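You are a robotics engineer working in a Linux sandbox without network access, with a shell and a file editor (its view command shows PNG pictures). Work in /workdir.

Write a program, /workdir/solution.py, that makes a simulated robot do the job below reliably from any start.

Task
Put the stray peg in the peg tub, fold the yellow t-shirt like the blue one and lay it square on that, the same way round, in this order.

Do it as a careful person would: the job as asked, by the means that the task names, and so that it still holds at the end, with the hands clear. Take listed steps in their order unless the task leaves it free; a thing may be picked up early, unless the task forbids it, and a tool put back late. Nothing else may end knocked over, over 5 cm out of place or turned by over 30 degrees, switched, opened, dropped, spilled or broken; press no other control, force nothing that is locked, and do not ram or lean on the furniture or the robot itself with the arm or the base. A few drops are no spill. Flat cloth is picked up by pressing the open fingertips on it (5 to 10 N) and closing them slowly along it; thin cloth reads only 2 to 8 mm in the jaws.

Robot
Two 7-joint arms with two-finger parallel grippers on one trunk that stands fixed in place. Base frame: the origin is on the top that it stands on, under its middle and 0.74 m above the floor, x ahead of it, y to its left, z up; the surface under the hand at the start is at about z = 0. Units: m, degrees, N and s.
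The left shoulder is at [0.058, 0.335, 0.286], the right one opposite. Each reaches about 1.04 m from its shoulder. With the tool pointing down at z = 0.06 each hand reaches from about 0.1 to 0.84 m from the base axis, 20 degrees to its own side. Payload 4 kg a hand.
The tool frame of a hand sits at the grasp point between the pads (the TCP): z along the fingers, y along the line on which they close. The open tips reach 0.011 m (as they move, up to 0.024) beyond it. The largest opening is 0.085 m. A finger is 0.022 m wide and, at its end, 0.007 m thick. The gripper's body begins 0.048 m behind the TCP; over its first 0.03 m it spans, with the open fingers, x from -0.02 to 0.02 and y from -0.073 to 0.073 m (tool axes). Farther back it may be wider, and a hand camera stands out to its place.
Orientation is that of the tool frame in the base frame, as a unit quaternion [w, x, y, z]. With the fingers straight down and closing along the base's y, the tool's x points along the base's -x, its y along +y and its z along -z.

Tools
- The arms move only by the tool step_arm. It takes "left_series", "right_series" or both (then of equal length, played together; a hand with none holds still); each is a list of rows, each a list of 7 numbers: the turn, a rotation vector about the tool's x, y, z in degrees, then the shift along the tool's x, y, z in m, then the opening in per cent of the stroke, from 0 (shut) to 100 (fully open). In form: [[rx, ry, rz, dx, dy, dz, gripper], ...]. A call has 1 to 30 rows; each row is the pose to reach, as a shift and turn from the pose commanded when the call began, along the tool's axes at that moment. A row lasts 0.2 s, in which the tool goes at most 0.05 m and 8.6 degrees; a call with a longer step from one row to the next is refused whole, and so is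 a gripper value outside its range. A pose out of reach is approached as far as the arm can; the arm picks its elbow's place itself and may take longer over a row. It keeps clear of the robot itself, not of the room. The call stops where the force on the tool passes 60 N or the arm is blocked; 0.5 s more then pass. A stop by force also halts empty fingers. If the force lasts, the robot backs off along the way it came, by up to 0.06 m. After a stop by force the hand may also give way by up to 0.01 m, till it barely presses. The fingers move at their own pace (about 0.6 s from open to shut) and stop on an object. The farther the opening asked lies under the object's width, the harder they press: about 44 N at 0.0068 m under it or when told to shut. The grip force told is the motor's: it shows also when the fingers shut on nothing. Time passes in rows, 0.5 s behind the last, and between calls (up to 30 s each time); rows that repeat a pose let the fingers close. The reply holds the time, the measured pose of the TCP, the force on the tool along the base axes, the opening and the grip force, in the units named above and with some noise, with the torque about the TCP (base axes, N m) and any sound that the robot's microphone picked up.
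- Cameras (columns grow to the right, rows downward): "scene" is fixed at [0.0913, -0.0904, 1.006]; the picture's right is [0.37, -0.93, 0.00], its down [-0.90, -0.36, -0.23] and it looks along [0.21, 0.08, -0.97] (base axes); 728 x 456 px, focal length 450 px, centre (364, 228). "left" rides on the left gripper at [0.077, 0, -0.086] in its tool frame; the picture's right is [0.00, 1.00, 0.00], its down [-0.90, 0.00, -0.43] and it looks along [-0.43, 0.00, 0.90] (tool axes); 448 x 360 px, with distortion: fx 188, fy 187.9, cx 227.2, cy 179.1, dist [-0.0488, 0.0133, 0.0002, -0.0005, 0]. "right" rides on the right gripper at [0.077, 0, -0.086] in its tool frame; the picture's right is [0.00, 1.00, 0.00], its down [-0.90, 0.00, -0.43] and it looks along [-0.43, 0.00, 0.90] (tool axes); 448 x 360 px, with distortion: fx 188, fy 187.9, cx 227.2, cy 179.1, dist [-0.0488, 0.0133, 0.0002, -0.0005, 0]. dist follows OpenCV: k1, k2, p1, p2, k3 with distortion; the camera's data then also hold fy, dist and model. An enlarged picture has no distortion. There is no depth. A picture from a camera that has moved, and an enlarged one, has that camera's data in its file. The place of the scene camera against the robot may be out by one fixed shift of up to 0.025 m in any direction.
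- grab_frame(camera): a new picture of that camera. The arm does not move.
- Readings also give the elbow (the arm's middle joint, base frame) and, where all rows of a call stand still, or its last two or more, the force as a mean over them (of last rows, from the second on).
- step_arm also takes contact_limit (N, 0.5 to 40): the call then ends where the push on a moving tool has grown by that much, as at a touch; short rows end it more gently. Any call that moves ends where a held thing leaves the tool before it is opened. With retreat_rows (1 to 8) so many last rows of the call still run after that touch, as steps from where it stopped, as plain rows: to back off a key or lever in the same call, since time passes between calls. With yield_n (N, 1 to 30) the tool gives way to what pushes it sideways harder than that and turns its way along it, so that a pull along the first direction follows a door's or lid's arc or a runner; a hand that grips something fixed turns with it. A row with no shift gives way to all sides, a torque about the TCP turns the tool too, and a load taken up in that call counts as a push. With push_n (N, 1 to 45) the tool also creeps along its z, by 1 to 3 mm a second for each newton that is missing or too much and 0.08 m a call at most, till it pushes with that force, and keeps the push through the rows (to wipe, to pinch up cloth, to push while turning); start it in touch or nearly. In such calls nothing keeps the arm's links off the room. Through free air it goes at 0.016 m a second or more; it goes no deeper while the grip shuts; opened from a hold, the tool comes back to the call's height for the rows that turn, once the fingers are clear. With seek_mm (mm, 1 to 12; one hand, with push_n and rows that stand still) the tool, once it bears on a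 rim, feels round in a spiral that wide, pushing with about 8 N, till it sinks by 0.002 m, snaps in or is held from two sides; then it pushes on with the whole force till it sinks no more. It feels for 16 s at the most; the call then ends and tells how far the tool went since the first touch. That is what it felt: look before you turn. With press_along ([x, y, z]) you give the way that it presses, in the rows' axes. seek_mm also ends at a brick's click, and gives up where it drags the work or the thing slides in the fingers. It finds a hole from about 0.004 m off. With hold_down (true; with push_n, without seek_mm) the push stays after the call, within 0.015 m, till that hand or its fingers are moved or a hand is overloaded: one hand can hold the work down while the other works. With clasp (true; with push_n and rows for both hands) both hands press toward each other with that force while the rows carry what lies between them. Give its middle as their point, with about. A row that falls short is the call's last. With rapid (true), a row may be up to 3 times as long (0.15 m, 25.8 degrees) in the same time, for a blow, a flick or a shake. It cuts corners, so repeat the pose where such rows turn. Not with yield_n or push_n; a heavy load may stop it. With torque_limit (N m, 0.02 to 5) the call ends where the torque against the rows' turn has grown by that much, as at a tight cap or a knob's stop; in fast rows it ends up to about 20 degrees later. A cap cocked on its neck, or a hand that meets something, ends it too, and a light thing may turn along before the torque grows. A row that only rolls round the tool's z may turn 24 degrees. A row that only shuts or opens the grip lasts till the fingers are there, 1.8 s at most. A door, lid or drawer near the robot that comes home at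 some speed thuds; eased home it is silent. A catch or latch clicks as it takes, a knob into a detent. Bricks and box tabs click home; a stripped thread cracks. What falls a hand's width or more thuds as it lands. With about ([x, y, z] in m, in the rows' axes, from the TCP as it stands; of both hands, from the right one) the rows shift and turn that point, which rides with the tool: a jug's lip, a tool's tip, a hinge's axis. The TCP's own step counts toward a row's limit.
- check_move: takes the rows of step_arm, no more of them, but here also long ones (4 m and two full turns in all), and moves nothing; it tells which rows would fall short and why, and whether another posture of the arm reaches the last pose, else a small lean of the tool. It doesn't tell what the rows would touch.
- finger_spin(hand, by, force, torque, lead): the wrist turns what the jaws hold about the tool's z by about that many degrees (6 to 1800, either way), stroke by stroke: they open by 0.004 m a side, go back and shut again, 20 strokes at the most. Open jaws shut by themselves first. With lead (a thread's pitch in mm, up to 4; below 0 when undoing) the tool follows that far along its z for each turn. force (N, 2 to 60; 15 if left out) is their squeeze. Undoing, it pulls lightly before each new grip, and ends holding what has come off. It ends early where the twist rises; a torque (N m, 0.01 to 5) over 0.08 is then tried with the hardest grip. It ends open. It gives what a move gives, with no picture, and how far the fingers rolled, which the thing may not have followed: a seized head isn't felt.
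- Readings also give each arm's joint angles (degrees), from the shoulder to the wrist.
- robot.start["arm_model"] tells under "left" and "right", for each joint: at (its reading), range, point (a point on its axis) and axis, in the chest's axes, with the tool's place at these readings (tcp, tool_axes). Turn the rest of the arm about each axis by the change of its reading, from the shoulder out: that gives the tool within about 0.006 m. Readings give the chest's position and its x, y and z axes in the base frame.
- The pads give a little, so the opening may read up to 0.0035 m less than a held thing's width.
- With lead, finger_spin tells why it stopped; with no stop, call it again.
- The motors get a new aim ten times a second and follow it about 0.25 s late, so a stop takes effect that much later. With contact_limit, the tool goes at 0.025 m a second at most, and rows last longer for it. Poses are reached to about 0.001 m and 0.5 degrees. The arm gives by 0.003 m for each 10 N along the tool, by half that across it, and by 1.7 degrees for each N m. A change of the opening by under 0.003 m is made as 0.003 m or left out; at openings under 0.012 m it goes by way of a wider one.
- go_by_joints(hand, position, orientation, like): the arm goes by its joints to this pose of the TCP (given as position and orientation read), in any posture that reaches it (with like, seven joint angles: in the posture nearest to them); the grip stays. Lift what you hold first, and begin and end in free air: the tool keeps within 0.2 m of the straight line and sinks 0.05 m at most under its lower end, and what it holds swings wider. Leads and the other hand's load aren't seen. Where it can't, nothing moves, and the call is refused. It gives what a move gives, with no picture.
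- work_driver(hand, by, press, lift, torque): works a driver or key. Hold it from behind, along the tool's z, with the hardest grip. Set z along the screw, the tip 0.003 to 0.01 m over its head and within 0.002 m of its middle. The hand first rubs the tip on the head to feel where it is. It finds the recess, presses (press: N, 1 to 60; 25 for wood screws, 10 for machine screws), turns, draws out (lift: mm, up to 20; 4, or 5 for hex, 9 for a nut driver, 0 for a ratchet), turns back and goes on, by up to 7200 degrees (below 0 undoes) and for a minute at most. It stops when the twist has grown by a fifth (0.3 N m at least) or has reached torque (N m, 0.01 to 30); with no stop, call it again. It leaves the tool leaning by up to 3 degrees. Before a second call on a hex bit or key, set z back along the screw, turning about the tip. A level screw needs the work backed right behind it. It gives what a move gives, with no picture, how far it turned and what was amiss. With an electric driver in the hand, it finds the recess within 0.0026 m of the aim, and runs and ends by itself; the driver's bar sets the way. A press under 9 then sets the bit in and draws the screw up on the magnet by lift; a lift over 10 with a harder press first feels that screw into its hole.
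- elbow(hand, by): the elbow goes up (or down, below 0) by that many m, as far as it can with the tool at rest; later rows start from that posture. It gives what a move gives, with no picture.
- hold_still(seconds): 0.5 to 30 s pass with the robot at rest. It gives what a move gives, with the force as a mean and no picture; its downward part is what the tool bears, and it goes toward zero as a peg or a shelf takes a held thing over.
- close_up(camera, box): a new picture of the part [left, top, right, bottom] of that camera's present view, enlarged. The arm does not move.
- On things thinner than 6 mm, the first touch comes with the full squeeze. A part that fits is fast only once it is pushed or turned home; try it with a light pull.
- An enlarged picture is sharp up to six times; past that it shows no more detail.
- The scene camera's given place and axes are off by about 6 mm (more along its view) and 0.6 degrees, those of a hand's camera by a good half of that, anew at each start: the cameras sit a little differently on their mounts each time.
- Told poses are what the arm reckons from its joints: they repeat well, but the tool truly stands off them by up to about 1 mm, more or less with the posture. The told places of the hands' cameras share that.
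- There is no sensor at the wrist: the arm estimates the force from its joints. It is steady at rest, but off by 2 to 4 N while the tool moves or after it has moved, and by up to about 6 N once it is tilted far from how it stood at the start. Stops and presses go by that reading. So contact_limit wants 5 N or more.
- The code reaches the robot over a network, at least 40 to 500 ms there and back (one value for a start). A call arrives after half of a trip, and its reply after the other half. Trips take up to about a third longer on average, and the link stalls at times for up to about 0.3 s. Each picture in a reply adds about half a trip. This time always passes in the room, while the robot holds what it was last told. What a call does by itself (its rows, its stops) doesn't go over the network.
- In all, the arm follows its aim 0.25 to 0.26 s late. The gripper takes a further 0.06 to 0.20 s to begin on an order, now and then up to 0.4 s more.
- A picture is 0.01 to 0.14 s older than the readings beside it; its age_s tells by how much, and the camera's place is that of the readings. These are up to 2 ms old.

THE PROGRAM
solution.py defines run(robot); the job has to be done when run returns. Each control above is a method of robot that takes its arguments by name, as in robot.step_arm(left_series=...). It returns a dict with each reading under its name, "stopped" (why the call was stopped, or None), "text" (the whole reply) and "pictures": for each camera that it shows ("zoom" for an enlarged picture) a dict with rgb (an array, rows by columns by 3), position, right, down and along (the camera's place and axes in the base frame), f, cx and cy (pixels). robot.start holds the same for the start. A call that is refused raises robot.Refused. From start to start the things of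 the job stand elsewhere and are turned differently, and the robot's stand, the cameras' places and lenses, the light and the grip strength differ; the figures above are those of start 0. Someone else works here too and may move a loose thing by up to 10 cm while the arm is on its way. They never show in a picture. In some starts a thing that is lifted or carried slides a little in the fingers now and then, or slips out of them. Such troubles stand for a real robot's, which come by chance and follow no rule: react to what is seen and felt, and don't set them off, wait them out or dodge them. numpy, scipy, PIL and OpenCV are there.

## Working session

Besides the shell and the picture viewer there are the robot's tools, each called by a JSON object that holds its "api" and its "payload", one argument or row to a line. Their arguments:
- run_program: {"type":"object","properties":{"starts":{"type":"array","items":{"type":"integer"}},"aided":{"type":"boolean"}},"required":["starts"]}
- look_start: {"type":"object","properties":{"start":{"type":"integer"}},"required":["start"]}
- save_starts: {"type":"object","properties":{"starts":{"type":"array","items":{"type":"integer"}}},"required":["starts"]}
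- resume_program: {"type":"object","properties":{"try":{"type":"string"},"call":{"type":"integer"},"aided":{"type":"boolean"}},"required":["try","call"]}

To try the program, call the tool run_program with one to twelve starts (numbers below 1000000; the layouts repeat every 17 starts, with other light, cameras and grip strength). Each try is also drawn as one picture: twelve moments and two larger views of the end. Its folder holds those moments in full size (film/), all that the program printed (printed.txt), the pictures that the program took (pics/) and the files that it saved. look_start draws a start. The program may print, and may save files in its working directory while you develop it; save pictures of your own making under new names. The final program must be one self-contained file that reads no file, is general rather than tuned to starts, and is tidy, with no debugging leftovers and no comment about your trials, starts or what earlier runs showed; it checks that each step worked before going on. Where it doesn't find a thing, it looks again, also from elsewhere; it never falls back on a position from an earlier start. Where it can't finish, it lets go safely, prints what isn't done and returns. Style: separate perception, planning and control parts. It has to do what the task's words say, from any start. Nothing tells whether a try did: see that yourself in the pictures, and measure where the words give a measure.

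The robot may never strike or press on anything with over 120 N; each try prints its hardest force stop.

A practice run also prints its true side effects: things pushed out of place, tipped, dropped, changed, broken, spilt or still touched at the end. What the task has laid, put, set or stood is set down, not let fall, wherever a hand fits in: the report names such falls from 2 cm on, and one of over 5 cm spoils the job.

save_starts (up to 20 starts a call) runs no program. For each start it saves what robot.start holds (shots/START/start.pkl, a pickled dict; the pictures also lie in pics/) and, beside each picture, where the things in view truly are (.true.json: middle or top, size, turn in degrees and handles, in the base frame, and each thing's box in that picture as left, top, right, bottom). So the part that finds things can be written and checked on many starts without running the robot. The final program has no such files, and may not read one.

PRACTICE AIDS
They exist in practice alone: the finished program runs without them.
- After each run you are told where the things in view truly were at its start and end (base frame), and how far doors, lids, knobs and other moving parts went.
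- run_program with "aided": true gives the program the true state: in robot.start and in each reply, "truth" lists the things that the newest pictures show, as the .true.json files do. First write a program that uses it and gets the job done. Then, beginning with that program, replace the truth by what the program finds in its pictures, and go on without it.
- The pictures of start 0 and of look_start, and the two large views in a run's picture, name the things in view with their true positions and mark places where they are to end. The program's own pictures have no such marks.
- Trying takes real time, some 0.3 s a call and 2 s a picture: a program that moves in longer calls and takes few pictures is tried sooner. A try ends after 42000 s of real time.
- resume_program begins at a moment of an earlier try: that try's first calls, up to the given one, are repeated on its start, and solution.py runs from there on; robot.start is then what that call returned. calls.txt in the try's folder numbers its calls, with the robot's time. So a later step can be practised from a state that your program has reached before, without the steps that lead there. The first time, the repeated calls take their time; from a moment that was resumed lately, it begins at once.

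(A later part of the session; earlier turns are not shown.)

```bash
cd /workdir && cat src/30_control.py src/31_eyes.py src/40_job.py src/dbg.py; cat dev/s5.py dev/r1.py dev/mkstate.py dev/ed.py build.py
```

```text
# ======================================================================================
# Control
# ======================================================================================

@dataclass
class To:
    """A waypoint; what is left out stays as it is. Without a lean, the hand leans as near to the
    wish as its arm allows. It takes at least so many rows of at most that step to get there."""
    p: np.ndarray = None
    side: float = None
    lean: np.ndarray = None
    gap: float = None
    wish: tuple = (0, 0)
    rows: int = 1
    step: float = None

    def after(self, hand, pose):
        lean = self.lean
        if lean is None:
            lean = pose.lean if self.p is None else easy_lean(hand, self.p, self.wish)
        return Pose(pose.p if self.p is None else self.p, pose.side if self.side is None else self.side,
                    np.array(lean, float), pose.gap if self.gap is None else self.gap)


def to(pose, **how):
    return To(p=pose.p, side=pose.side, lean=pose.lean, gap=pose.gap, **how)


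def joined(stages):
    """One set of ways from several that follow each other."""
    return {hand: [w for stage in stages for w in stage[hand]] for hand in stages[0]}


class Arms:
    """Moves both hands through waypoints given in the base frame."""

    def __init__(self, robot):
        self.robot = robot
        self.state = robot.hold_still(seconds=0.5)
        self.aim = {h: self.measured(h, self.gap(h) if self.gap(h) > 0.015 else 0.0) for h in HANDS}

    def position(self, hand):
        return np.array(self.state[hand + "_position"])

    def gap(self, hand):
        return self.state[hand + "_finger_gap"]

    def force(self, hand):
        return np.array(self.state[hand + "_contact_force"])

    def measured(self, hand, gap):
        rotation = Rotation.from_quat(np.roll(self.state[hand + "_orientation"], -1))
        fingers = rotation.apply([0, 0, 1.0])
        lean = unit(fingers[:2]) * np.degrees(np.arccos(np.clip(-fingers[2], -1, 1)))
        side = bearing((tilt(lean).inv() * rotation).apply([1.0, 0, 0]))
        roll = -OUTWARD[hand] * self.state[hand + "_joint angles"][6]
        about = neutral_side(hand, self.position(hand), lean) + roll
        return Pose(self.position(hand), about + wrap(side - about), lean, gap)

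    @staticmethod
    def between(hand, start, end):
        """Close poses along the straight way, leaning more where the arm would else be cramped."""
        poses = [start.toward(end, t) for t in np.linspace(0, 1, 11)]
        allowed = 0.5 + max(arm_strain(hand, q.p, q.lean) for q in (start, end))
        return [q if arm_strain(hand, q.p, q.lean) <= allowed else replace(q, lean=easy_lean(hand, q.p, q.lean))
                for q in poses]

    def rows(self, ways, fast):
        """The poses, row by row, that take the hands through their waypoints in step."""
        rows = {h: [self.aim[h]] for h in ways}
        for stage in itertools.zip_longest(*ways.values(), fillvalue=To()):
            lines = {h: self.between(h, rows[h][-1], w.after(h, rows[h][-1])) for h, w in zip(ways, stage)}
            needs = [[max(np.hypot(b.side - a.side, length(b.lean - a.lean)) / (22 if fast else 7.5),
                          length(b.p - a.p) / (w.step or (0.12 if fast else 0.045)), w.rows / 10)
                      for a, b in zip(line, line[1:])] for line, w in zip(lines.values(), stage)]
            passed = np.r_[0, np.cumsum(np.max(needs, 0))]
            marks = np.interp(np.linspace(0, passed[-1], int(np.ceil(passed[-1] - 1e-6)) + 1)[1:], passed, range(11))
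            for h, line in lines.items():
                rows[h] += [line[k].toward(line[k + 1], mark - k) for mark in marks for k in [min(int(mark), 9)]]
        return {h: poses[1:] for h, poses in rows.items()}

    def series(self, rows):
        """Rows of poses as the steps from the present aim that the robot takes."""
        out = {}
        for hand, poses in rows.items():
            origin, back = self.aim[hand].p, self.aim[hand].rotation.inv()
            out[hand + "_series"] = [[*(back * q.rotation).as_rotvec(degrees=True).tolist(),
                                      *back.apply(q.p - origin).tolist(),
                                      float(min(100, 100 * q.gap / STROKE))] for q in poses]
        return out

    def move(self, ways, fast=False, **options):
        """Take each hand of ways through its waypoints; tell whether all were reached."""
        rows = self.rows(ways, fast)
        if fast:
            options["rapid"] = True
        for first in range(0, len(next(iter(rows.values()))), 30):
            part = {h: poses[first:first + 30] for h, poses in rows.items()}
            self.state = self.robot.step_arm(**self.series(part), **options)
            short = bool(self.state["stopped"]) or "out of reach" in self.state["text"]
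            for h, poses in part.items():
                self.aim[h] = self.measured(h, poses[-1].gap) if short else poses[-1]
            note(self, list(part))  # DBG
            if short:
                return False
        return True

    def travel(self, ways):
        """Move fast through free air, one hand after the other where the arms would else meet."""
        def room(order):
            now, least = dict(self.aim), 0.03
            for part in order:
                for poses in zip(*self.rows(part, False).values()):
                    now.update(zip(part, poses))
                    least = min(least, room_between(now))
            return round(float(least), 3)

        orders = [[ways]] + [[{h: ways[h]} for h in hands] for hands in itertools.permutations(ways)]
        if len(max(orders, key=room)) > 1: log('  in turn', [room(o) for o in orders])  # DBG
        return all(self.move(part, fast=True) for part in max(orders, key=room))

    def reaches(self, ways):
        """Whether the robot finds every waypoint in reach; nothing moves."""
        rows = self.rows(ways, True)
        stride = -(-len(next(iter(rows.values()))) // 30)
        try:
            reply = self.robot.check_move(**self.series({h: r[::-stride][::-1] for h, r in rows.items()}))
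        except self.robot.Refused:
            return True
        if "fall short" in reply["text"]: log('  check:', reply['text'][:200])  # DBG
        return "fall short" not in reply["text"]

    def straighten(self, hand):
        """Bring an elbow that has swung aside back over the line from the shoulder to the wrist."""
        joints = self.state[hand + "_joint angles"]
        if abs(joints[2]) < 20:
            return
        aim = self.aim[hand]
        try:
            self.state = self.robot.go_by_joints(
                hand=hand, position=aim.p.tolist(), orientation=np.roll(aim.rotation.as_quat(), 1).tolist(),
                like=[joints[0] - joints[2], joints[1], 0.0, joints[3], 0.0, joints[5], joints[6]])
        except self.robot.Refused as refusal:  # DBG
            log('refused', refusal); return  # DBG
        except self.robot.Refused:
            return
        self.aim[hand] = self.measured(hand, aim.gap)
        log('  straighten', hand, joints, self.state[hand + "_joint angles"]); note(self, [hand])  # DBG


class Eyes:
    """Takes pictures with the hands' cameras and corrects them."""

    def __init__(self, robot):
        self.robot = robot
        self.mounting = {h: np.zeros(6) for h in HANDS}
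        self.gains = {h: np.ones(3) for h in HANDS}

    def adjusted(self, view):
        return view.corrected(self.mounting).balanced(self.gains[view.hand])

    def whole(self, hand):
        return View.of(hand, self.robot.grab_frame(camera=hand)["pictures"][hand])

    def close_ups(self, whole, points, zoom=2.4):
        """Enlarged pictures that together show the points."""
        size = vec(*whole.rgb.shape[1::-1])
        pixels = whole.project(points)
        low, high = np.clip([pixels.min(0) - 6, pixels.max(0) + 6], 0, size)
        counts = np.clip(np.ceil((high - low) * zoom / size), 1, 2).astype(int)
        tile = np.maximum((high - low) / counts + 8, size / 5)
        views = []
        for index in np.ndindex(*counts):
            corner = np.clip(low + (high - low) * (np.array(index) + 0.5) / counts - tile / 2, 0, size - tile)
            box = [int(v) for v in (*corner, *(corner + tile))]
            views.append(View.of(whole.hand, self.robot.close_up(camera=whole.hand, box=box)["pictures"]["zoom"]))
        return views

    def plate(self, views, grid):
        return Plate.of([self.adjusted(v) for v in views], grid)


# ======================================================================================
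# The job
# ======================================================================================

WHOLE_TABLE = Grid.over((0.0, -0.8), (0.8, 0.9), 0.003)
MOST_HOLDS = 30  # in one go at spreading the shirt
STRICTNESS = (0.85, 0.9, 0.95, 1.0, 1.0, 1.1)  # the largest fault that is let pass in each go at folding it


class Job:
    def __init__(self, robot):
        self.arms, self.eyes = Arms(robot), Eyes(robot)
        self.start_views = [View.of(h, robot.start["pictures"][h]) for h in HANDS]
        self.layout = None
        self.shirt_zone = around((0.4, 0.1), 0.22)
        self.floor = np.zeros(3)
        self.laid = Laid()
        self.missed = []

    # ---- looking ---------------------------------------------------------------------

    def rise(self):
        """Take hands that are near the table up, and away from the robot."""
        low = [h for h, aim in self.arms.aim.items() if aim.p[2] < 0.15]
        if low:
            self.arms.travel({h: [To(p=vec(max(aim.p[0], 0.2), aim.p[1], 0.17), wish=aim.lean)]
                              for h, aim in self.arms.aim.items() if h in low})

    def watch(self, zone):
        """Hold both cameras side by side, facing a zone of the table; returns their whole views."""
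        self.rise()
        self.arms.travel({h: [To(p=q.p, side=q.side, wish=q.lean), To(gap=q.gap, rows=2)]
                          for h, q in viewpoints(zone).items()})
        for hand in HANDS:
            self.arms.straighten(hand)
        return [self.eyes.whole(h) for h in HANDS]

    def shirt_close_ups(self, view, zoom=2.4):
        shirt = WHOLE_TABLE.points()[shirt_mask(self.eyes.plate([view], WHOLE_TABLE))]
        return self.eyes.close_ups(view, shirt, zoom) if len(shirt) else []

    def survey(self):
        """Calibrate the cameras, and find the table's edges, the tub and the pile."""
        arms, eyes = self.arms, self.eyes
        arms.move({h: [To(p=vec(0.4, 0.1 + 0.19 * OUTWARD[h], 0.42), side=90 * np.sign(arms.aim[h].side),
                          gap=STROKE), To()] for h in HANDS}, fast=True)
        views = [eyes.whole(h) for h in HANDS]
        close = [c for v in views for c in self.shirt_close_ups(v, 1)]
        views += self.watch(around((0.47, 0.1), 0.22))
        close += [c for v in views[2:] for c in self.shirt_close_ups(v, 1)]
        views += self.start_views
        dump('calib', (views, close))  # DBG
        eyes.gains = {h: colour_gains([eyes.plate([v], WHOLE_TABLE) for v in views if v.hand == h]) for h in HANDS}
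        eyes.mounting = calibrate([v.balanced(eyes.gains[v.hand]) for v in views + close],
                                  Grid.over((0.1, -0.35), (0.66, 0.65), 0.0015))
        plates = [eyes.plate([v], WHOLE_TABLE) for v in views]
        self.layout = Layout(table_top(plates), None, None)
        self.note_things(plates)
        for spot in ((0.35, 0.0), (0.35, 0.3), (0.5, 0.0), (0.5, 0.3)):
            if self.layout.tub is None or self.layout.pile is None:
                self.note_things([eyes.plate([v], WHOLE_TABLE) for v in self.watch(around(spot, 0.22))])
        if self.layout.tub is None or self.layout.pile is None:
            raise Failure("the tub or the pile was not found")
        log('layout', self.layout)  # DBG

    def note_things(self, plates):
        """Bring the places of the tub and the pile up to date, each from the best view of it."""
        for name, find in (("tub", find_tub), ("pile", find_pile)):
            known = getattr(self.layout, name)
            found = [(length(box.origin - p.eye[:2]), k, box) for k, p in enumerate(plates)
                     for box in [find(p, self.layout.table)]
                     if box is not None and (known is None or (box.size > known.size - 0.012).all())]
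            if found and (known is None or not same_place(known, min(found)[2])):
                setattr(self.layout, name, min(found)[2])

    def plate_near(self, hand, spot, reach=0.16):
        """A fine top view round a spot, from where the hand is."""
        grid = Grid.over(spot - reach, spot + reach, 0.001)
        return self.eyes.plate([self.eyes.whole(hand)], grid)

    # ---- the peg ---------------------------------------------------------------------

    def search_peg(self):
        """The peg's box where it lies about, or None."""
        fine = Grid.over((0.0, -0.6), (0.7, 0.7), 0.0015)
        for spot in ((0.25, 0.0), (0.45, 0.0), (0.25, 0.3)):
            views = self.watch(around(spot, 0.2))
            self.note_things([self.eyes.plate([v], WHOLE_TABLE) for v in views])
            for view in views[::-1]:
                below = np.array([(x, view.position[1] + y, 0) for x in (0.04, 0.66) for y in (-0.35, 0.2)])
                peg = find_peg(self.eyes.plate([view] + self.eyes.close_ups(view, below, 1.6), fine), self.layout.table)
                if peg is not None:
                    return peg
        return None

    def handiest(self, hand, p, closing, gap):
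        """The easier of the two poses at p in which a hand closes along a bearing."""
        side = self.arms.aim[hand].side
        return min(grasp_poses(hand, p, closing, gap), key=lambda way: way[0] + abs(way[1].side - side) / 500)[1]

    def pick_peg(self, hand, peg):
        """Go over the peg, aim anew till it lies where it was seen, and take it; tell if it is held."""
        arms = self.arms
        for _ in range(4):
            grasp = self.handiest(hand, at(peg.origin, 0.026), peg.angle + 90, 0.034)
            log('peg', peg, grasp, awkwardness(hand, grasp))  # DBG
            over = grasp.p - 0.135 * finger_axis(grasp.lean)
            arms.travel({hand: [To(p=over, side=grasp.side, wish=grasp.lean, gap=0.05), To()],
                         OTHER[hand]: [to(ASIDE[OTHER[hand]])]})
            aimed, peg = peg, find_peg(self.plate_near(hand, peg.origin), self.layout.table)
            if peg is None:
                return False
            if same_place(peg, aimed):
                break
        else:
            return False
        slant = abs(finger_axis(grasp.lean)[:2] @ heading(peg.angle + 90))
        place = at(peg.origin, 0.026 + slant * grasp.gap / 4)
        side = grasp.side + wrap(2 * (peg.angle - grasp.side)) / 2
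        return arms.move({hand: [To(p=place - 0.05 * finger_axis(grasp.lean), side=side, lean=grasp.lean, gap=grasp.gap, rows=3),
                                 To(p=place, lean=grasp.lean, rows=3), To(gap=0, rows=4)]}) and self.holds_peg(hand)

    def holds_peg(self, hand):
        return 0.005 < self.arms.gap(hand) < 0.025

    def set_peg_in_tub(self, hand):
        """Carry the held peg, level as it lay, over the tub's middle and lower it till it touches."""
        arms = self.arms
        grasp, tub = arms.aim[hand], self.layout.tub
        height = grasp.p[2]
        if not arms.move({hand: [To(p=at(grasp.p, 0.11), wish=grasp.lean)]}):
            return
        for _ in range(4):
            side = self.handiest(hand, at(tub.origin, height), tub.angle + 90, 0.0).side
            lean = easy_lean(hand, at(tub.origin, height), Frame(vec(0, 0), side - grasp.side).world(grasp.lean))
            if not arms.move({hand: [To(p=at(tub.origin, 0.13), side=side, wish=lean), To()]}):
                return
            aimed, tub = tub, find_tub_below(self.plate_near(hand, tub.origin, 0.22), tub)
            log('tub', tub)  # DBG
            if tub is None:
                tub = self.look_for_tub(hand, aimed)
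            elif same_place(tub, aimed):
                break
        self.layout.tub = tub
        if self.holds_peg(hand) and arms.move({hand: [To(p=at(tub.origin, height + 0.016), lean=lean)]}):
            arms.move({hand: [To(p=at(tub.origin, height - 0.002), lean=lean, rows=4)]}, contact_limit=6)
            arms.move({hand: [To(p=arms.aim[hand].p + vec(0, 0, 0.001), lean=lean, gap=0.028, rows=3),
                              To(p=at(tub.origin, 0.1), lean=lean), To(p=at(tub.origin, 0.22), wish=lean)]})

    def look_for_tub(self, hand, tub):
        """Look from higher up for a tub that is no longer where it was."""
        self.arms.move({hand: [To(p=at(tub.origin, 0.36)), To()]})
        return find_tub(self.eyes.plate([self.eyes.whole(hand)], WHOLE_TABLE), self.layout.table) or tub

    def peg_is_stowed(self, hand):
        """Look into the tub from close above."""
        tub = self.layout.tub
        if length(self.arms.position(hand)[:2] - tub.origin) > 0.03:
            self.arms.travel({hand: [To(p=at(tub.origin, 0.22)), To()], OTHER[hand]: [to(ASIDE[OTHER[hand]])]})
        return peg_in_tub(self.plate_near(hand, tub.origin), tub)

    def stow_peg(self):
        for _ in range(6):
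            peg, tub = self.search_peg(), self.layout.tub
            hand = "right" if (peg or tub).origin[1] + tub.origin[1] < 0.3 else "left"
            held = peg is not None and self.pick_peg(hand, peg)
            if held:
                self.set_peg_in_tub(hand)
            self.let_go(hand)
            if (held or peg is None) and self.peg_is_stowed(hand):
                return
        raise Failure("the peg could not be put in the tub")

    def let_go(self, hand):
        """Open a hand, having first lowered to the table whatever it still holds."""
        aim = self.arms.aim[hand]
        if aim.gap == 0:
            if self.arms.gap(hand) > 0.0008 and aim.p[2] > 0.035:
                self.arms.move({hand: [To(p=at(aim.p, 0.08), wish=aim.lean)]})
                self.arms.move({hand: [To(p=at(aim.p, 0.028), wish=aim.lean)]}, contact_limit=6)
            self.arms.move({hand: [To(gap=0.028, rows=3)]})
import time as _time, pickle as _pickle
_T0 = _time.time(); _log = open('log.txt', 'w')
def log(*a): print(*a, file=_log, flush=True)
def note(s, hs):
    st = s.state
    extra = [l for l in st['text'].split('\n') if 'as much as was asked' not in l and not l.startswith(('time', 'left_', 'right_', 'chest', 'left joints', 'right joints', 'stops so', 'hardest press'))]
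    log(f"  [{st['time']:.1f} {_time.time()-_T0:.0f}s]", *[f"| {h[0]} {np.round(s.position(h),3)} s{s.aim[h].side:.0f} l{np.round(s.aim[h].lean)} d{np.round((s.position(h)-s.aim[h].p)*1000)} g{s.gap(h)*1000:.1f} F{st[h+'_contact_force']} e{st[h+'_elbow'][1]:.2f}" for h in hs], *(['\n    >>', extra, [st[h+'_joint angles'] for h in hs]] if extra else []))
import dataclasses as _dc
def _plain(o):
    if _dc.is_dataclass(o): return {'__c': type(o).__name__, **{f.name: _plain(getattr(o, f.name)) for f in _dc.fields(o)}}
    if isinstance(o, dict): return {k: _plain(v) for k, v in o.items()}
    if isinstance(o, (list, tuple)): return [_plain(v) for v in o]
    if isinstance(o, np.ndarray) and o.ndim == 3 and o.shape[2] == 3 and o.size > 9000: return np.clip(o + .5, 0, 255).astype('u1')
    return o
def dump(name, obj): _pickle.dump(_plain(obj), open(name + '.pkl', 'wb'))
_N = [0]; _TRUTH = {}
class Spy:
    def __init__(s, r): s._r = r
    def __getattr__(s, k):
        f = getattr(s._r, k)
        if k not in ('grab_frame', 'close_up'): return f
        def g(**kw):
            r = f(**kw)
            for t in r.get('truth', []):
                if 'centre' in t: _TRUTH[t['name']] = t
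            return r
        return g
def snapshot(job, plates, relief):
    _N[0] += 1; t = _TRUTH.get('yellow t-shirt', {})
    dump('look%02d' % _N[0], dict(plates=plates, relief=relief, layout=job.layout, truth=dict(_TRUTH), laid=job.laid, floor=job.floor, mounting=job.eyes.mounting, gains=job.eyes.gains, time=job.arms.state['time']))
    log('LOOK', _N[0], 'area %.3f' % relief.area, 'open', t.get('lies_open'), 'floor', job.floor.round(4))
def held_snapshot(job):
    job.eyes.robot.grab_frame(camera='scene'); t = _TRUTH.get('yellow t-shirt')
    log('HELD span %.3f' % job.span(), [round(job.arms.gap(h) * 1000, 1) for h in HANDS], t and {h: np.round(length(np.array(t['own_corners'] + [t['neck']]) - job.arms.position(h)) * 100).astype(int).tolist() for h in HANDS})
def show(f): return ' '.join('%s=%.1f' % (k[:3], v) for k, v in f.items())
def _unplain(o):
    if isinstance(o, dict) and '__c' in o: return globals()[o['__c']](**{k: _unplain(v) for k, v in o.items() if k != '__c'})
    if isinstance(o, dict): return {k: _unplain(v) for k, v in o.items()}
    if isinstance(o, list): return [_unplain(v) for v in o]
    return o
def restore(robot):
    import glob
    f = min(glob.glob('/workdir/dev/states/*.pkl'), key=lambda f: abs(float(f.split('/')[-1][:-4]) - robot.start['time']))
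    s = _unplain(_pickle.load(open(f, 'rb'))); log('RESUME', s['name'], robot.start['time'])
    robot.start['pictures'] = {h: dict(rgb=np.zeros((4, 4, 3)), right=[1, 0, 0], down=[0, 1, 0], along=[0, 0, 1], position=[0, 0, 0], f=1, cx=1, cy=1) for h in HANDS}
    job = Job(Spy(robot)); job.layout, job.floor, job.laid, job.shirt_zone = s['layout'], s['floor'], s['laid'], s['zone']
    job.eyes.mounting, job.eyes.gains = s['mounting'], s['gains']
    return job, s
_P = [0]
def shots(job, name, cams=HANDS):
    for c in cams:
        _P[0] += 1; cv2.imwrite('shot%02d_%s_%s.png' % (_P[0], name, c), np.asarray(job.eyes.robot.grab_frame(camera=c)['pictures'][c]['rgb'])[..., ::-1])
MOST_HOLDS=10
def run(robot):
    job=Job(Spy(robot)); job.survey()
    try:
        job.stow_peg()
        log('RESULT',job.fold_and_stack(1.8) and job.faults_on_pile() and 'stacked')
    except Failure as f: log('FAILURE',f)
    log('TRUTH',_TRUTH.get('yellow t-shirt'),_TRUTH.get('folded blue t-shirt'))
    log('done')
def run(robot):
    job,s=restore(robot); seen=Sighting(s['relief'],job.layout.edge)
    hem=hem_spots(seen.relief,seen.far_hem(job.laid.place)); log(hem)
    hold=job.first_in_reach(iter(hem_holds(hem,True)))
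    job.pinch(hold.pinches); shots(job,'pinch')
    job.hang_up(hold); sides=hold.sides; job.stretch(sides); shots(job,'taut'); held_snapshot(job)
    rel=job.release
    def release(sweep): shots(job,'laid'); rel(sweep)
    job.release=release
    job.put_down(sides,hold)
    job.look_at_shirt().lies_flat()
    log('done')
"""mkstate.py RUN:start.look ... : store what a resumed program needs; prints the call to resume at"""
from env import *
import re
VERB[0]=False
for a in sys.argv[1:]:
    run,s,k=re.split('[:.]',a); d=f'/workdir/runs/{run}_start{s}'; raw=pickle.load(open(d+'/look%02d.pkl'%int(k),'rb')); L=unplain(dict(raw))
    if 'mounting' not in raw:
        txt=open(d+'/log.txt').read(); x=np.array(re.search(r'calib .*?\] \[(.*?)\] inl',txt,re.S)[1].split(),float)
        raw['mounting']=dict(zip(HANDS,x.reshape(2,6)*vec(0.0035,0.0035,0.0045,0.3,0.3,0.3)))
        views,_=load(d+'/calib.pkl'); E=Eyes(None)
        raw['gains']={h:colour_gains([E.plate([v],WHOLE_TABLE) for v in views if v.hand==h]) for h in HANDS}
    P=L['relief'].points; raw['zone']=np.array([P.min(0),P.max(0)]); raw['name']=a
    for key in ('plates','truth'): raw.pop(key)
    if os.path.exists(d+'/pile.pkl'): raw['pile']=pickle.load(open(d+'/pile.pkl','rb'))
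    calls=[l.split() for l in open(d+'/calls.txt')]
    n=[int(c[0]) for c in calls if abs(float(c[1])-raw['time'])<.11 and c[3] in('step_arm','go_by_joints','hold_still')][-1]
    pickle.dump(raw,open('states/%.1f.pkl'%raw['time'],'wb')); print(a,'try',os.path.basename(d),'call',n,'time',raw['time'])
import os; os.chdir('/workdir/src')
def sub(p,a,b):
    s=open(p).read(); assert a in s,(p,a); open(p,'w').write(s.replace(a,b))
def between(p,a,b,new):
    s=open(p).read(); i=s.index(a); j=s.index(b,i+1) if b else len(s); open(p,'w').write(s[:i]+new+s[j:])
def add(p,t): open(p,'a').write(t)
"""build.py [final] [extra.py]: join src/NN_*.py into solution.py"""
import sys,glob,re
final='final' in sys.argv
parts=[open(f).read() for f in sorted(glob.glob('/workdir/src/[0-9]*.py'))]
if final:
    s=''.join(parts); s=''.join(l for l in s.splitlines(True) if '# DBG' not in l)
else:
    s=''.join(parts)+'\n\n'+open('/workdir/src/dbg.py').read()+''.join(open(f).read() for f in sys.argv[1:] if f.endswith('.py'))
compile(s,'solution.py','exec'); open('/workdir/solution.py','w').write(s); print(len(s.splitlines()),'lines')
```

```bash
cd /workdir && cat src/12_things.py; cat dev/shots.py dev/see.py dev/t29.py dev/t33.py dev/env.py; ls runs | tail -30
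```

```text
def colour_gains(plates):
    """Factors for red, green and blue that give the table its usual grey in a camera's pictures."""
    table = np.concatenate([p.rgb[largest(Colours(p.rgb).grey & p.seen)] for p in plates])
    return TABLE_GREY / np.median(table, 0) if len(table) > 1000 else np.ones(3)


def table_top(plates):
    """The part of the table that the plates show, as a box; its edges run along the base's axes."""
    grid = plates[0].grid
    top = largest(sum(morph(Colours(p.rgb).grey & p.seen, cv2.MORPH_OPEN, 0.012 / grid.cell) for p in plates) > 0)
    x, y = np.where(top, np.moveaxis(grid.cells, -1, 0), np.nan)
    columns, rows = top.any(0), top.any(1)
    low = vec(-0.1, np.median(np.nanmin(y[rows], 1)))
    high = vec(np.median(np.nanmax(x[:, columns], 0)), np.percentile(np.nanmax(y[rows], 1), 75))
    return Box((low + high) / 2, 0.0, high - low)


def find_box(plate, table, colour, top, sides):
    """The largest thing of a colour that shows whole and whose sides lie in the given range."""
    grid = plate.grid
    mask = plate.lifted(getattr(Colours(plate.rgb), colour), grid, top) > 0.5
    seen = morph(plate.lifted(plate.seen, grid, top) > 0.5, cv2.MORPH_ERODE, 2)
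    mask = morph(mask & (table.distance(grid.cells) < 0.02), cv2.MORPH_CLOSE, 0.004 / grid.cell)
    for part in blobs(morph(ndimage.binary_fill_holes(mask), cv2.MORPH_OPEN, 0.008 / grid.cell), 20):
        box = enclosing_box(grid, part, top)
        fills = part.sum() * grid.cell ** 2 > 0.72 * box.size.prod()
        if fills and seen[part].all() and sides[0] < box.size[1] and box.size[0] < sides[1]:
            return box
    return None


def find_tub(plate, table):
    return find_box(plate, table, "red", 0.04, (0.07, 0.2))


def find_tub_below(plate, known):
    """The tub seen from close above, where the fingers may hide a part of it, or None."""
    grid = plate.grid
    red = plate.lifted(Colours(plate.rgb).red & plate.seen, grid, known.top) > 0.5
    red = largest(morph(ndimage.binary_fill_holes(morph(red, cv2.MORPH_CLOSE, 8)), cv2.MORPH_OPEN, 6))
    if red.sum() * grid.cell ** 2 < 0.55 * known.size.prod():
        return None
    box = enclosing_box(grid, red, known.top)
    hidden = morph(plate.lifted(plate.seen, grid, known.top) < 0.5, cv2.MORPH_DILATE, 4) & red
    options = []
    for angle in (box.angle, box.angle + 90):
        frame = Frame(box.origin, angle)
        extent = np.ptp(frame.local(grid.cells[red]), axis=0)
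        toward = frame.local(grid.cells[hidden]).mean(0) if hidden.any() else np.zeros(2)
        missing = (known.size - extent) * (np.abs(toward) > 0.25 * extent)
        misfit = np.abs(known.size - extent - excess(missing)).max() + 0.1 * excess(missing).sum()
        options.append((misfit, angle, frame.world(np.sign(toward) * excess(missing) / 2)))
    misfit, angle, origin = min(options, key=lambda option: option[0])
    return Box(origin, angle, known.size, known.top) if misfit < 0.022 else None


def find_pile(plate, table):
    return find_box(plate, table, "blue", 0.04, (0.15, 0.32))


def slim_things(grid, mask, allowed):
    """The peg-shaped parts of a mask that lie wholly where they are allowed to, each with its box."""
    mask = morph(morph(mask, cv2.MORPH_CLOSE, 0.003 / grid.cell), cv2.MORPH_OPEN, 0.003 / grid.cell)
    for part in blobs(mask, 0.0005 / grid.cell ** 2):
        box = enclosing_box(grid, part, 0.01)
        fills = part.sum() * grid.cell ** 2 > 0.6 * box.size.prod()
        if fills and allowed[part].all() and 0.055 < box.size[0] < 0.1 and 0.008 < box.size[1] < 0.032:
            yield part, replace(box, angle=bearing(np.linalg.eigh(np.cov(grid.cells[part].T))[1][:, 1]))


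def find_peg(plate, table):
    """The wooden peg where it lies on the bare table, or None. Its tone sets it off, also in shade."""
    grid, colours = plate.grid, Colours(plate.lifted(plate.rgb, plate.grid, 0.007))
    tone = colours.warm - 0.2 * colours.deep
    bare = (colours.grey & plate.seen).astype("f4")
    tone = tone - blur(tone * bare, 0.025 / grid.cell) / (blur(bare, 0.025 / grid.cell) + 1e-4)
    allowed = morph(plate.seen, cv2.MORPH_ERODE, 0.008 / grid.cell) & (table.distance(grid.cells) < 0)
    allowed &= from_robot(grid.cells) > 0.005
    coloured = (colours.yellow & (colours.vivid > 2.2)) | colours.red | colours.blue
    coloured = morph(morph(coloured, cv2.MORPH_OPEN, 0.005 / grid.cell), cv2.MORPH_DILATE, 0.003 / grid.cell)
    plain = (colours.grey | (np.abs(tone) < 0.08)) & ~coloured
    best, peg = 0.1, None
    for least in (0.07, 0.1, 0.13):
        for part, box in slim_things(grid, (tone > least) & ~coloured, allowed):
            rim = np.abs(box.distance(grid.cells) - 0.009) < 0.003
            merit = (min(0.2, np.median(tone[part])) - 0.3 * (1 - plain[rim].mean()) - 0.05 * (1 - colours.grey[rim].mean())
                     - 5 * excess(box.size[1] - 0.02) - 2 * abs(box.size[0] - 0.072))
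            log('   cand', least, box.origin.round(3), box.size.round(3), np.median(tone[part]).round(2), plain[rim].mean().round(2), colours.grey[rim].mean().round(2), merit.round(2))  # DBG
            if merit > best:
                best, peg = merit, box
    return peg


def peg_in_tub(plate, tub):
    """Whether a peg-sized bar lies in the tub that is more yellow than the red floor on both its sides."""
    grid = plate.grid
    r, g, b = np.moveaxis(plate.rgb, -1, 0)
    hue = blur(plate.lifted((g - b) / np.maximum(r - b, 25) * plate.seen, grid, 0.012), 0.003 / grid.cell)
    middles = grid.cells[::2, ::2][tub.distance(grid.cells[::2, ::2]) < -0.008]
    pattern = np.array(list(itertools.product(np.linspace(-0.024, 0.024, 5), (0, -0.015, 0.015))))
    contrast = 0.0
    for angle in range(0, 180, 10):
        hues = grid.read(hue, middles[:, None] + Frame(vec(0, 0), angle).world(pattern)).reshape(-1, 5, 3)
        contrast = np.max(np.sort(hues[..., 0] - hues[..., 1:].max(-1))[:, 1], initial=contrast)
    log('  peg in tub %.2f' % contrast)  # DBG
    return contrast > 0.09


def measure_pile(plates, floor):
    """The top shirt of the pile as a box directed from its collar to its fold, or None."""
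    masks = [ndimage.binary_fill_holes(largest(morph(Colours(p.rgb).blue & p.seen, cv2.MORPH_CLOSE, 2)))
             for p in plates]
    if (masks[0] & masks[1]).sum() < 1000:
        return None
    relief = relief_of(plates, masks, -0.015, 0.09)
    top = float(np.median(relief.height[relief.mask]))
    grid = relief.grid
    face = largest(np.logical_and(*(p.lifted(m, grid, top - 0.004) > 0.5 for p, m in zip(plates, masks))))
    error = floor @ (0.35, 0.1, 1)
    grid = rescaled(grid, error, (plates[0].eye + plates[1].eye) / 2)
    box = enclosing_box(grid, face, top - error + 0.005)
    box.size += 0.009  # its rounded edges
    along, across = box.local(grid.cells[face]).T
    middle = np.abs(across) < 0.02
    if along[middle].max() < -along[middle].min():
        box = replace(box, angle=wrap(box.angle + 180))
    whole = all(morph(p.seen, cv2.MORPH_ERODE, 3)[m].all() for p, m in zip(plates, masks))
    return box if whole and 0.15 < box.size[1] and box.size[0] < 0.32 else None
from see import *
d=sorted(glob.glob('/workdir/runs/%s_*'%sys.argv[1]))[-1] if sys.argv[1]!='last' else sorted(glob.glob('/workdir/runs/*'))[-1]
fs=sorted(glob.glob(d+'/shot*.png')); ims=[cv2.resize(cv2.imread(f),(400,320)) for f in fs]; labs=[os.path.basename(f)[7:-4] for f in fs]
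for f in sorted(glob.glob(d+'/look*.pkl')):
    a,b,_=panel(f,320,hm=.04,span=float(sys.argv[2]) if len(sys.argv)>2 else .56)
    ims+=[cv2.copyMakeBorder(i,0,0,40,40,0) for i in (a,b)]; labs+=['look','']
sheet(ims,4,'/workdir/pics/a.png',labels=labs)
"""see.py RUN[:start,..] [first last] [size] [h]: looks of runs, one row per start"""
from env import *
def panel(f,size,hm=0.05,span=0.56):
    d=load(f); R=d['relief']; a,b,px=draw(R,size=size,hm=hm,span=span)
    t=d['truth'].get('yellow t-shirt')
    for im in (a,b):
        if t:
            for p,c in zip(t['own_corners']+[t['neck']],[(255,0,0),(255,255,0),(0,0,255),(255,0,255),(255,255,255)]): cv2.circle(im,px(p),3,c,-1)
        hf=f.replace('look','hold')
        if os.path.exists(hf):
            H=load(hf)
            for h,q in (H.pinches if hasattr(H,'pinches') else H).items():
                n=heading(q.side+90)*q.gap/2; cv2.line(im,px(q.p[:2]-n),px(q.p[:2]+n),(0,255,0) if h=='left' else (255,255,255),2)
    return a,b,d
if __name__=='__main__':
    run,_,st=sys.argv[1].partition(':'); A=sys.argv[2:]
    lo,hi=(int(A[0]),int(A[1])) if len(A)>1 else (1,99); size=int(A[2]) if len(A)>2 else 300; H='h' in A
    ds=[f'/workdir/runs/{run}_start{s}' for s in st.split(',')] if st else sorted(glob.glob(f'/workdir/runs/{run}_*'),key=lambda d:int(d.split('start')[1]))
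    rows=[];labs=[]
    for d in ds:
        fs=sorted(glob.glob(d+'/look*.pkl')); fs=fs[lo:] if lo<0 else [f for f in fs if lo<=int(f[-6:-4])<=hi]
        ps=[panel(f,size,span=0.3 if 'z' in A else 0.56) for f in fs]
        rows.append([p[0] for p in ps]); labs.append([f"{d.split('start')[1]}.{int(f[-6:-4])}" for f in fs])
        if H: rows.append([p[1] for p in ps]); labs.append(['']*len(ps))
    n=max(map(len,rows)); blank=np.zeros_like(rows[0][0])
    per=max(1,1650//(n*size))
    if H and per>1:
        rows=[r+[blank]*(n-len(r)) for r in rows]; labs=[l+['']*(n-len(l)) for l in labs]
    sheet([x for r in rows for x in r+[blank]*(n-len(r))],n*per,'/workdir/pics/a.png',labels=[x for l in labs for x in l+['']*(n-len(l))])
from see import *
run,_,st=sys.argv[1].partition(':'); ims=[];labs=[]
for s in st.split(','):
    fs=sorted(glob.glob(f'/workdir/runs/{run}_start{s}/look*.pkl'))[-3:]
    for j,f in enumerate(fs):
        d=load(f); R=d['relief']
        if j==2: R=replace(R,height=R.height-.042)
        a,b,px=draw(R,size=320,hm=.05,span=.33 if j else .5)
        if j==2:
            t=d['truth']['folded blue t-shirt']; F=Frame(vec(*t['centre'][:2]),t['yaw']-90)
            for im in (a,b):
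                cv2.polylines(im,[np.array([px(F.world((x*.1145,y*.0945))) for x,y in((1,1),(1,-1),(-1,-1),(-1,1))])],True,(255,255,255),1)
                for c in d['truth']['yellow t-shirt']['corners']: cv2.circle(im,px(c),3,(0,0,255),-1)
        ims+=[b] if j==0 else [a,b]; labs+=[s]*(1+(j>0))
sheet(ims,5,'/workdir/pics/a.png',labels=labs)
"""t33.py RUN:starts : flat, half, strip in colour + height (shirt frame upright)"""
from see import *
run,_,st=sys.argv[1].partition(':'); ims=[];labs=[]
def upright(R,F,size=(330,400),hm=.04,cell=.0013,mid=-.21):
    u,v=np.meshgrid((np.arange(size[0])-size[0]/2)*cell,(np.arange(size[1])-size[1]/2)*cell)
    P=F.world(np.stack([mid-v,-u],-1)); idx=R.grid.index(P)[...,::-1].astype('f4')
    m=cv2.remap(R.mask.astype('u1'),idx,None,cv2.INTER_NEAREST)>0
    a=cv2.remap(R.rgb.astype('f4'),idx,None,cv2.INTER_LINEAR); a=np.where(m[...,None],a*1.25,a*.45)
    h=cv2.remap(R.height.astype('f4'),idx,None,cv2.INTER_LINEAR)
    b=cv2.applyColorMap(np.clip((h+0.003)/hm*255,0,255).astype('u1'),cv2.COLORMAP_TURBO)*m[...,None]
    def px(p):
        l=F.local(np.array(p)[:2]); return int(round(size[0]/2-l[1]/cell)),int(round(size[1]/2-(l[0]-mid)/cell))
    return bgr(np.clip(a,0,255).astype('u1')),b.astype('u1'),px
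def marks(f,ims,px):
    hf=f.replace('look','hold')
    if os.path.exists(hf):
        for h,q in load(hf).pinches.items():
            n=heading(q.side+90)*q.gap/2
            for im in ims: cv2.line(im,px(q.p[:2]-n),px(q.p[:2]+n),(0,255,0) if h=='left' else (255,255,255),1)
if __name__=='__main__':
  for s in st.split(','):
    fs=sorted(glob.glob(f'/workdir/runs/{run}_start{s}/look*.pkl'))[-5:-2]
    for j,f in enumerate(fs):
        d=load(f); R=d['relief']
        if j==0: F=Sighting(R,d['layout'].edge).fit
        a,b,px=upright(R,F,size=([370,290,200][j],400)); marks(f,(a,b),px); ims+=[a,b]
  rows=[np.hstack(ims[k:k+6]) for k in range(0,len(ims),6)]
  cv2.imwrite('/workdir/pics/a.png',np.vstack(rows))
import glob,sys,os,pickle,json
sys.path.insert(0,'/workdir/dev')
from viz import sheet
exec(compile(''.join(open(_f).read() for _f in sorted(glob.glob('/workdir/src/[0-9]*.py'))),'/workdir/solution.py','exec'))
np.set_printoptions(precision=3,suppress=True,linewidth=200)
VERB=[True]
def log(*a):
    if VERB[0]: print(*a)
def dump(*a): pass
def bgr(i): return np.ascontiguousarray(i[:,:,::-1])
def draw(R,hm=0.05,size=None,scale=1.0,span=0.56):
    """colour and height side by side, centred, fixed span; returns images and a point mapper"""
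    c=(R.points.min(0)+R.points.max(0))/2; g=Grid.over(c-span/2,c+span/2,span/(size or 374))
    idx=R.grid.index(g.cells)[...,::-1].astype('f4')
    m=cv2.remap(R.mask.astype('u1'),idx,None,cv2.INTER_NEAREST)>0
    a=cv2.remap(R.rgb.astype('f4'),idx,None,cv2.INTER_LINEAR); a=np.where(m[...,None],a,a*0.45)
    h=cv2.remap(R.height.astype('f4'),idx,None,cv2.INTER_LINEAR)
    b=cv2.applyColorMap(np.clip((h+0.003)/hm*255,0,255).astype('u1'),cv2.COLORMAP_TURBO)*m[...,None]
    px=lambda p:tuple(int(round(x)) for x in g.index(np.array(p)[:2])[::-1])
    return bgr(np.clip(a,0,255).astype('u1')),b.astype('u1'),px
def unplain(o):
    if isinstance(o,dict) and o.get('__c')=='Hold': o.setdefault('sleeves',{}); o.setdefault('sides',{})
    if isinstance(o,dict) and '__c' in o: return globals()[o['__c']](**{k:unplain(v) for k,v in o.items() if k!='__c'})
    if isinstance(o,dict): return {k:unplain(v) for k,v in o.items()}
    if isinstance(o,list): return [unplain(v) for v in o]
    return o
def load(p): return unplain(pickle.load(open(p,'rb')))
def show(f): return ' '.join('%s=%.1f' % (k[:3], v) for k, v in f.items())
028_start47
028_start48
028_start49
028_start50
028_start51
028_start52
028_start53
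028_start54
028_start55
028_start56
028_start57
029_start58
029_start59
029_start60
029_start61
029_start62
029_start63
029_start64
029_start65
029_start66
029_start67
029_start68
029_start69
030_start63
031_start67
032_start67
033_start67
034_start67
035_start67
036_start67
```

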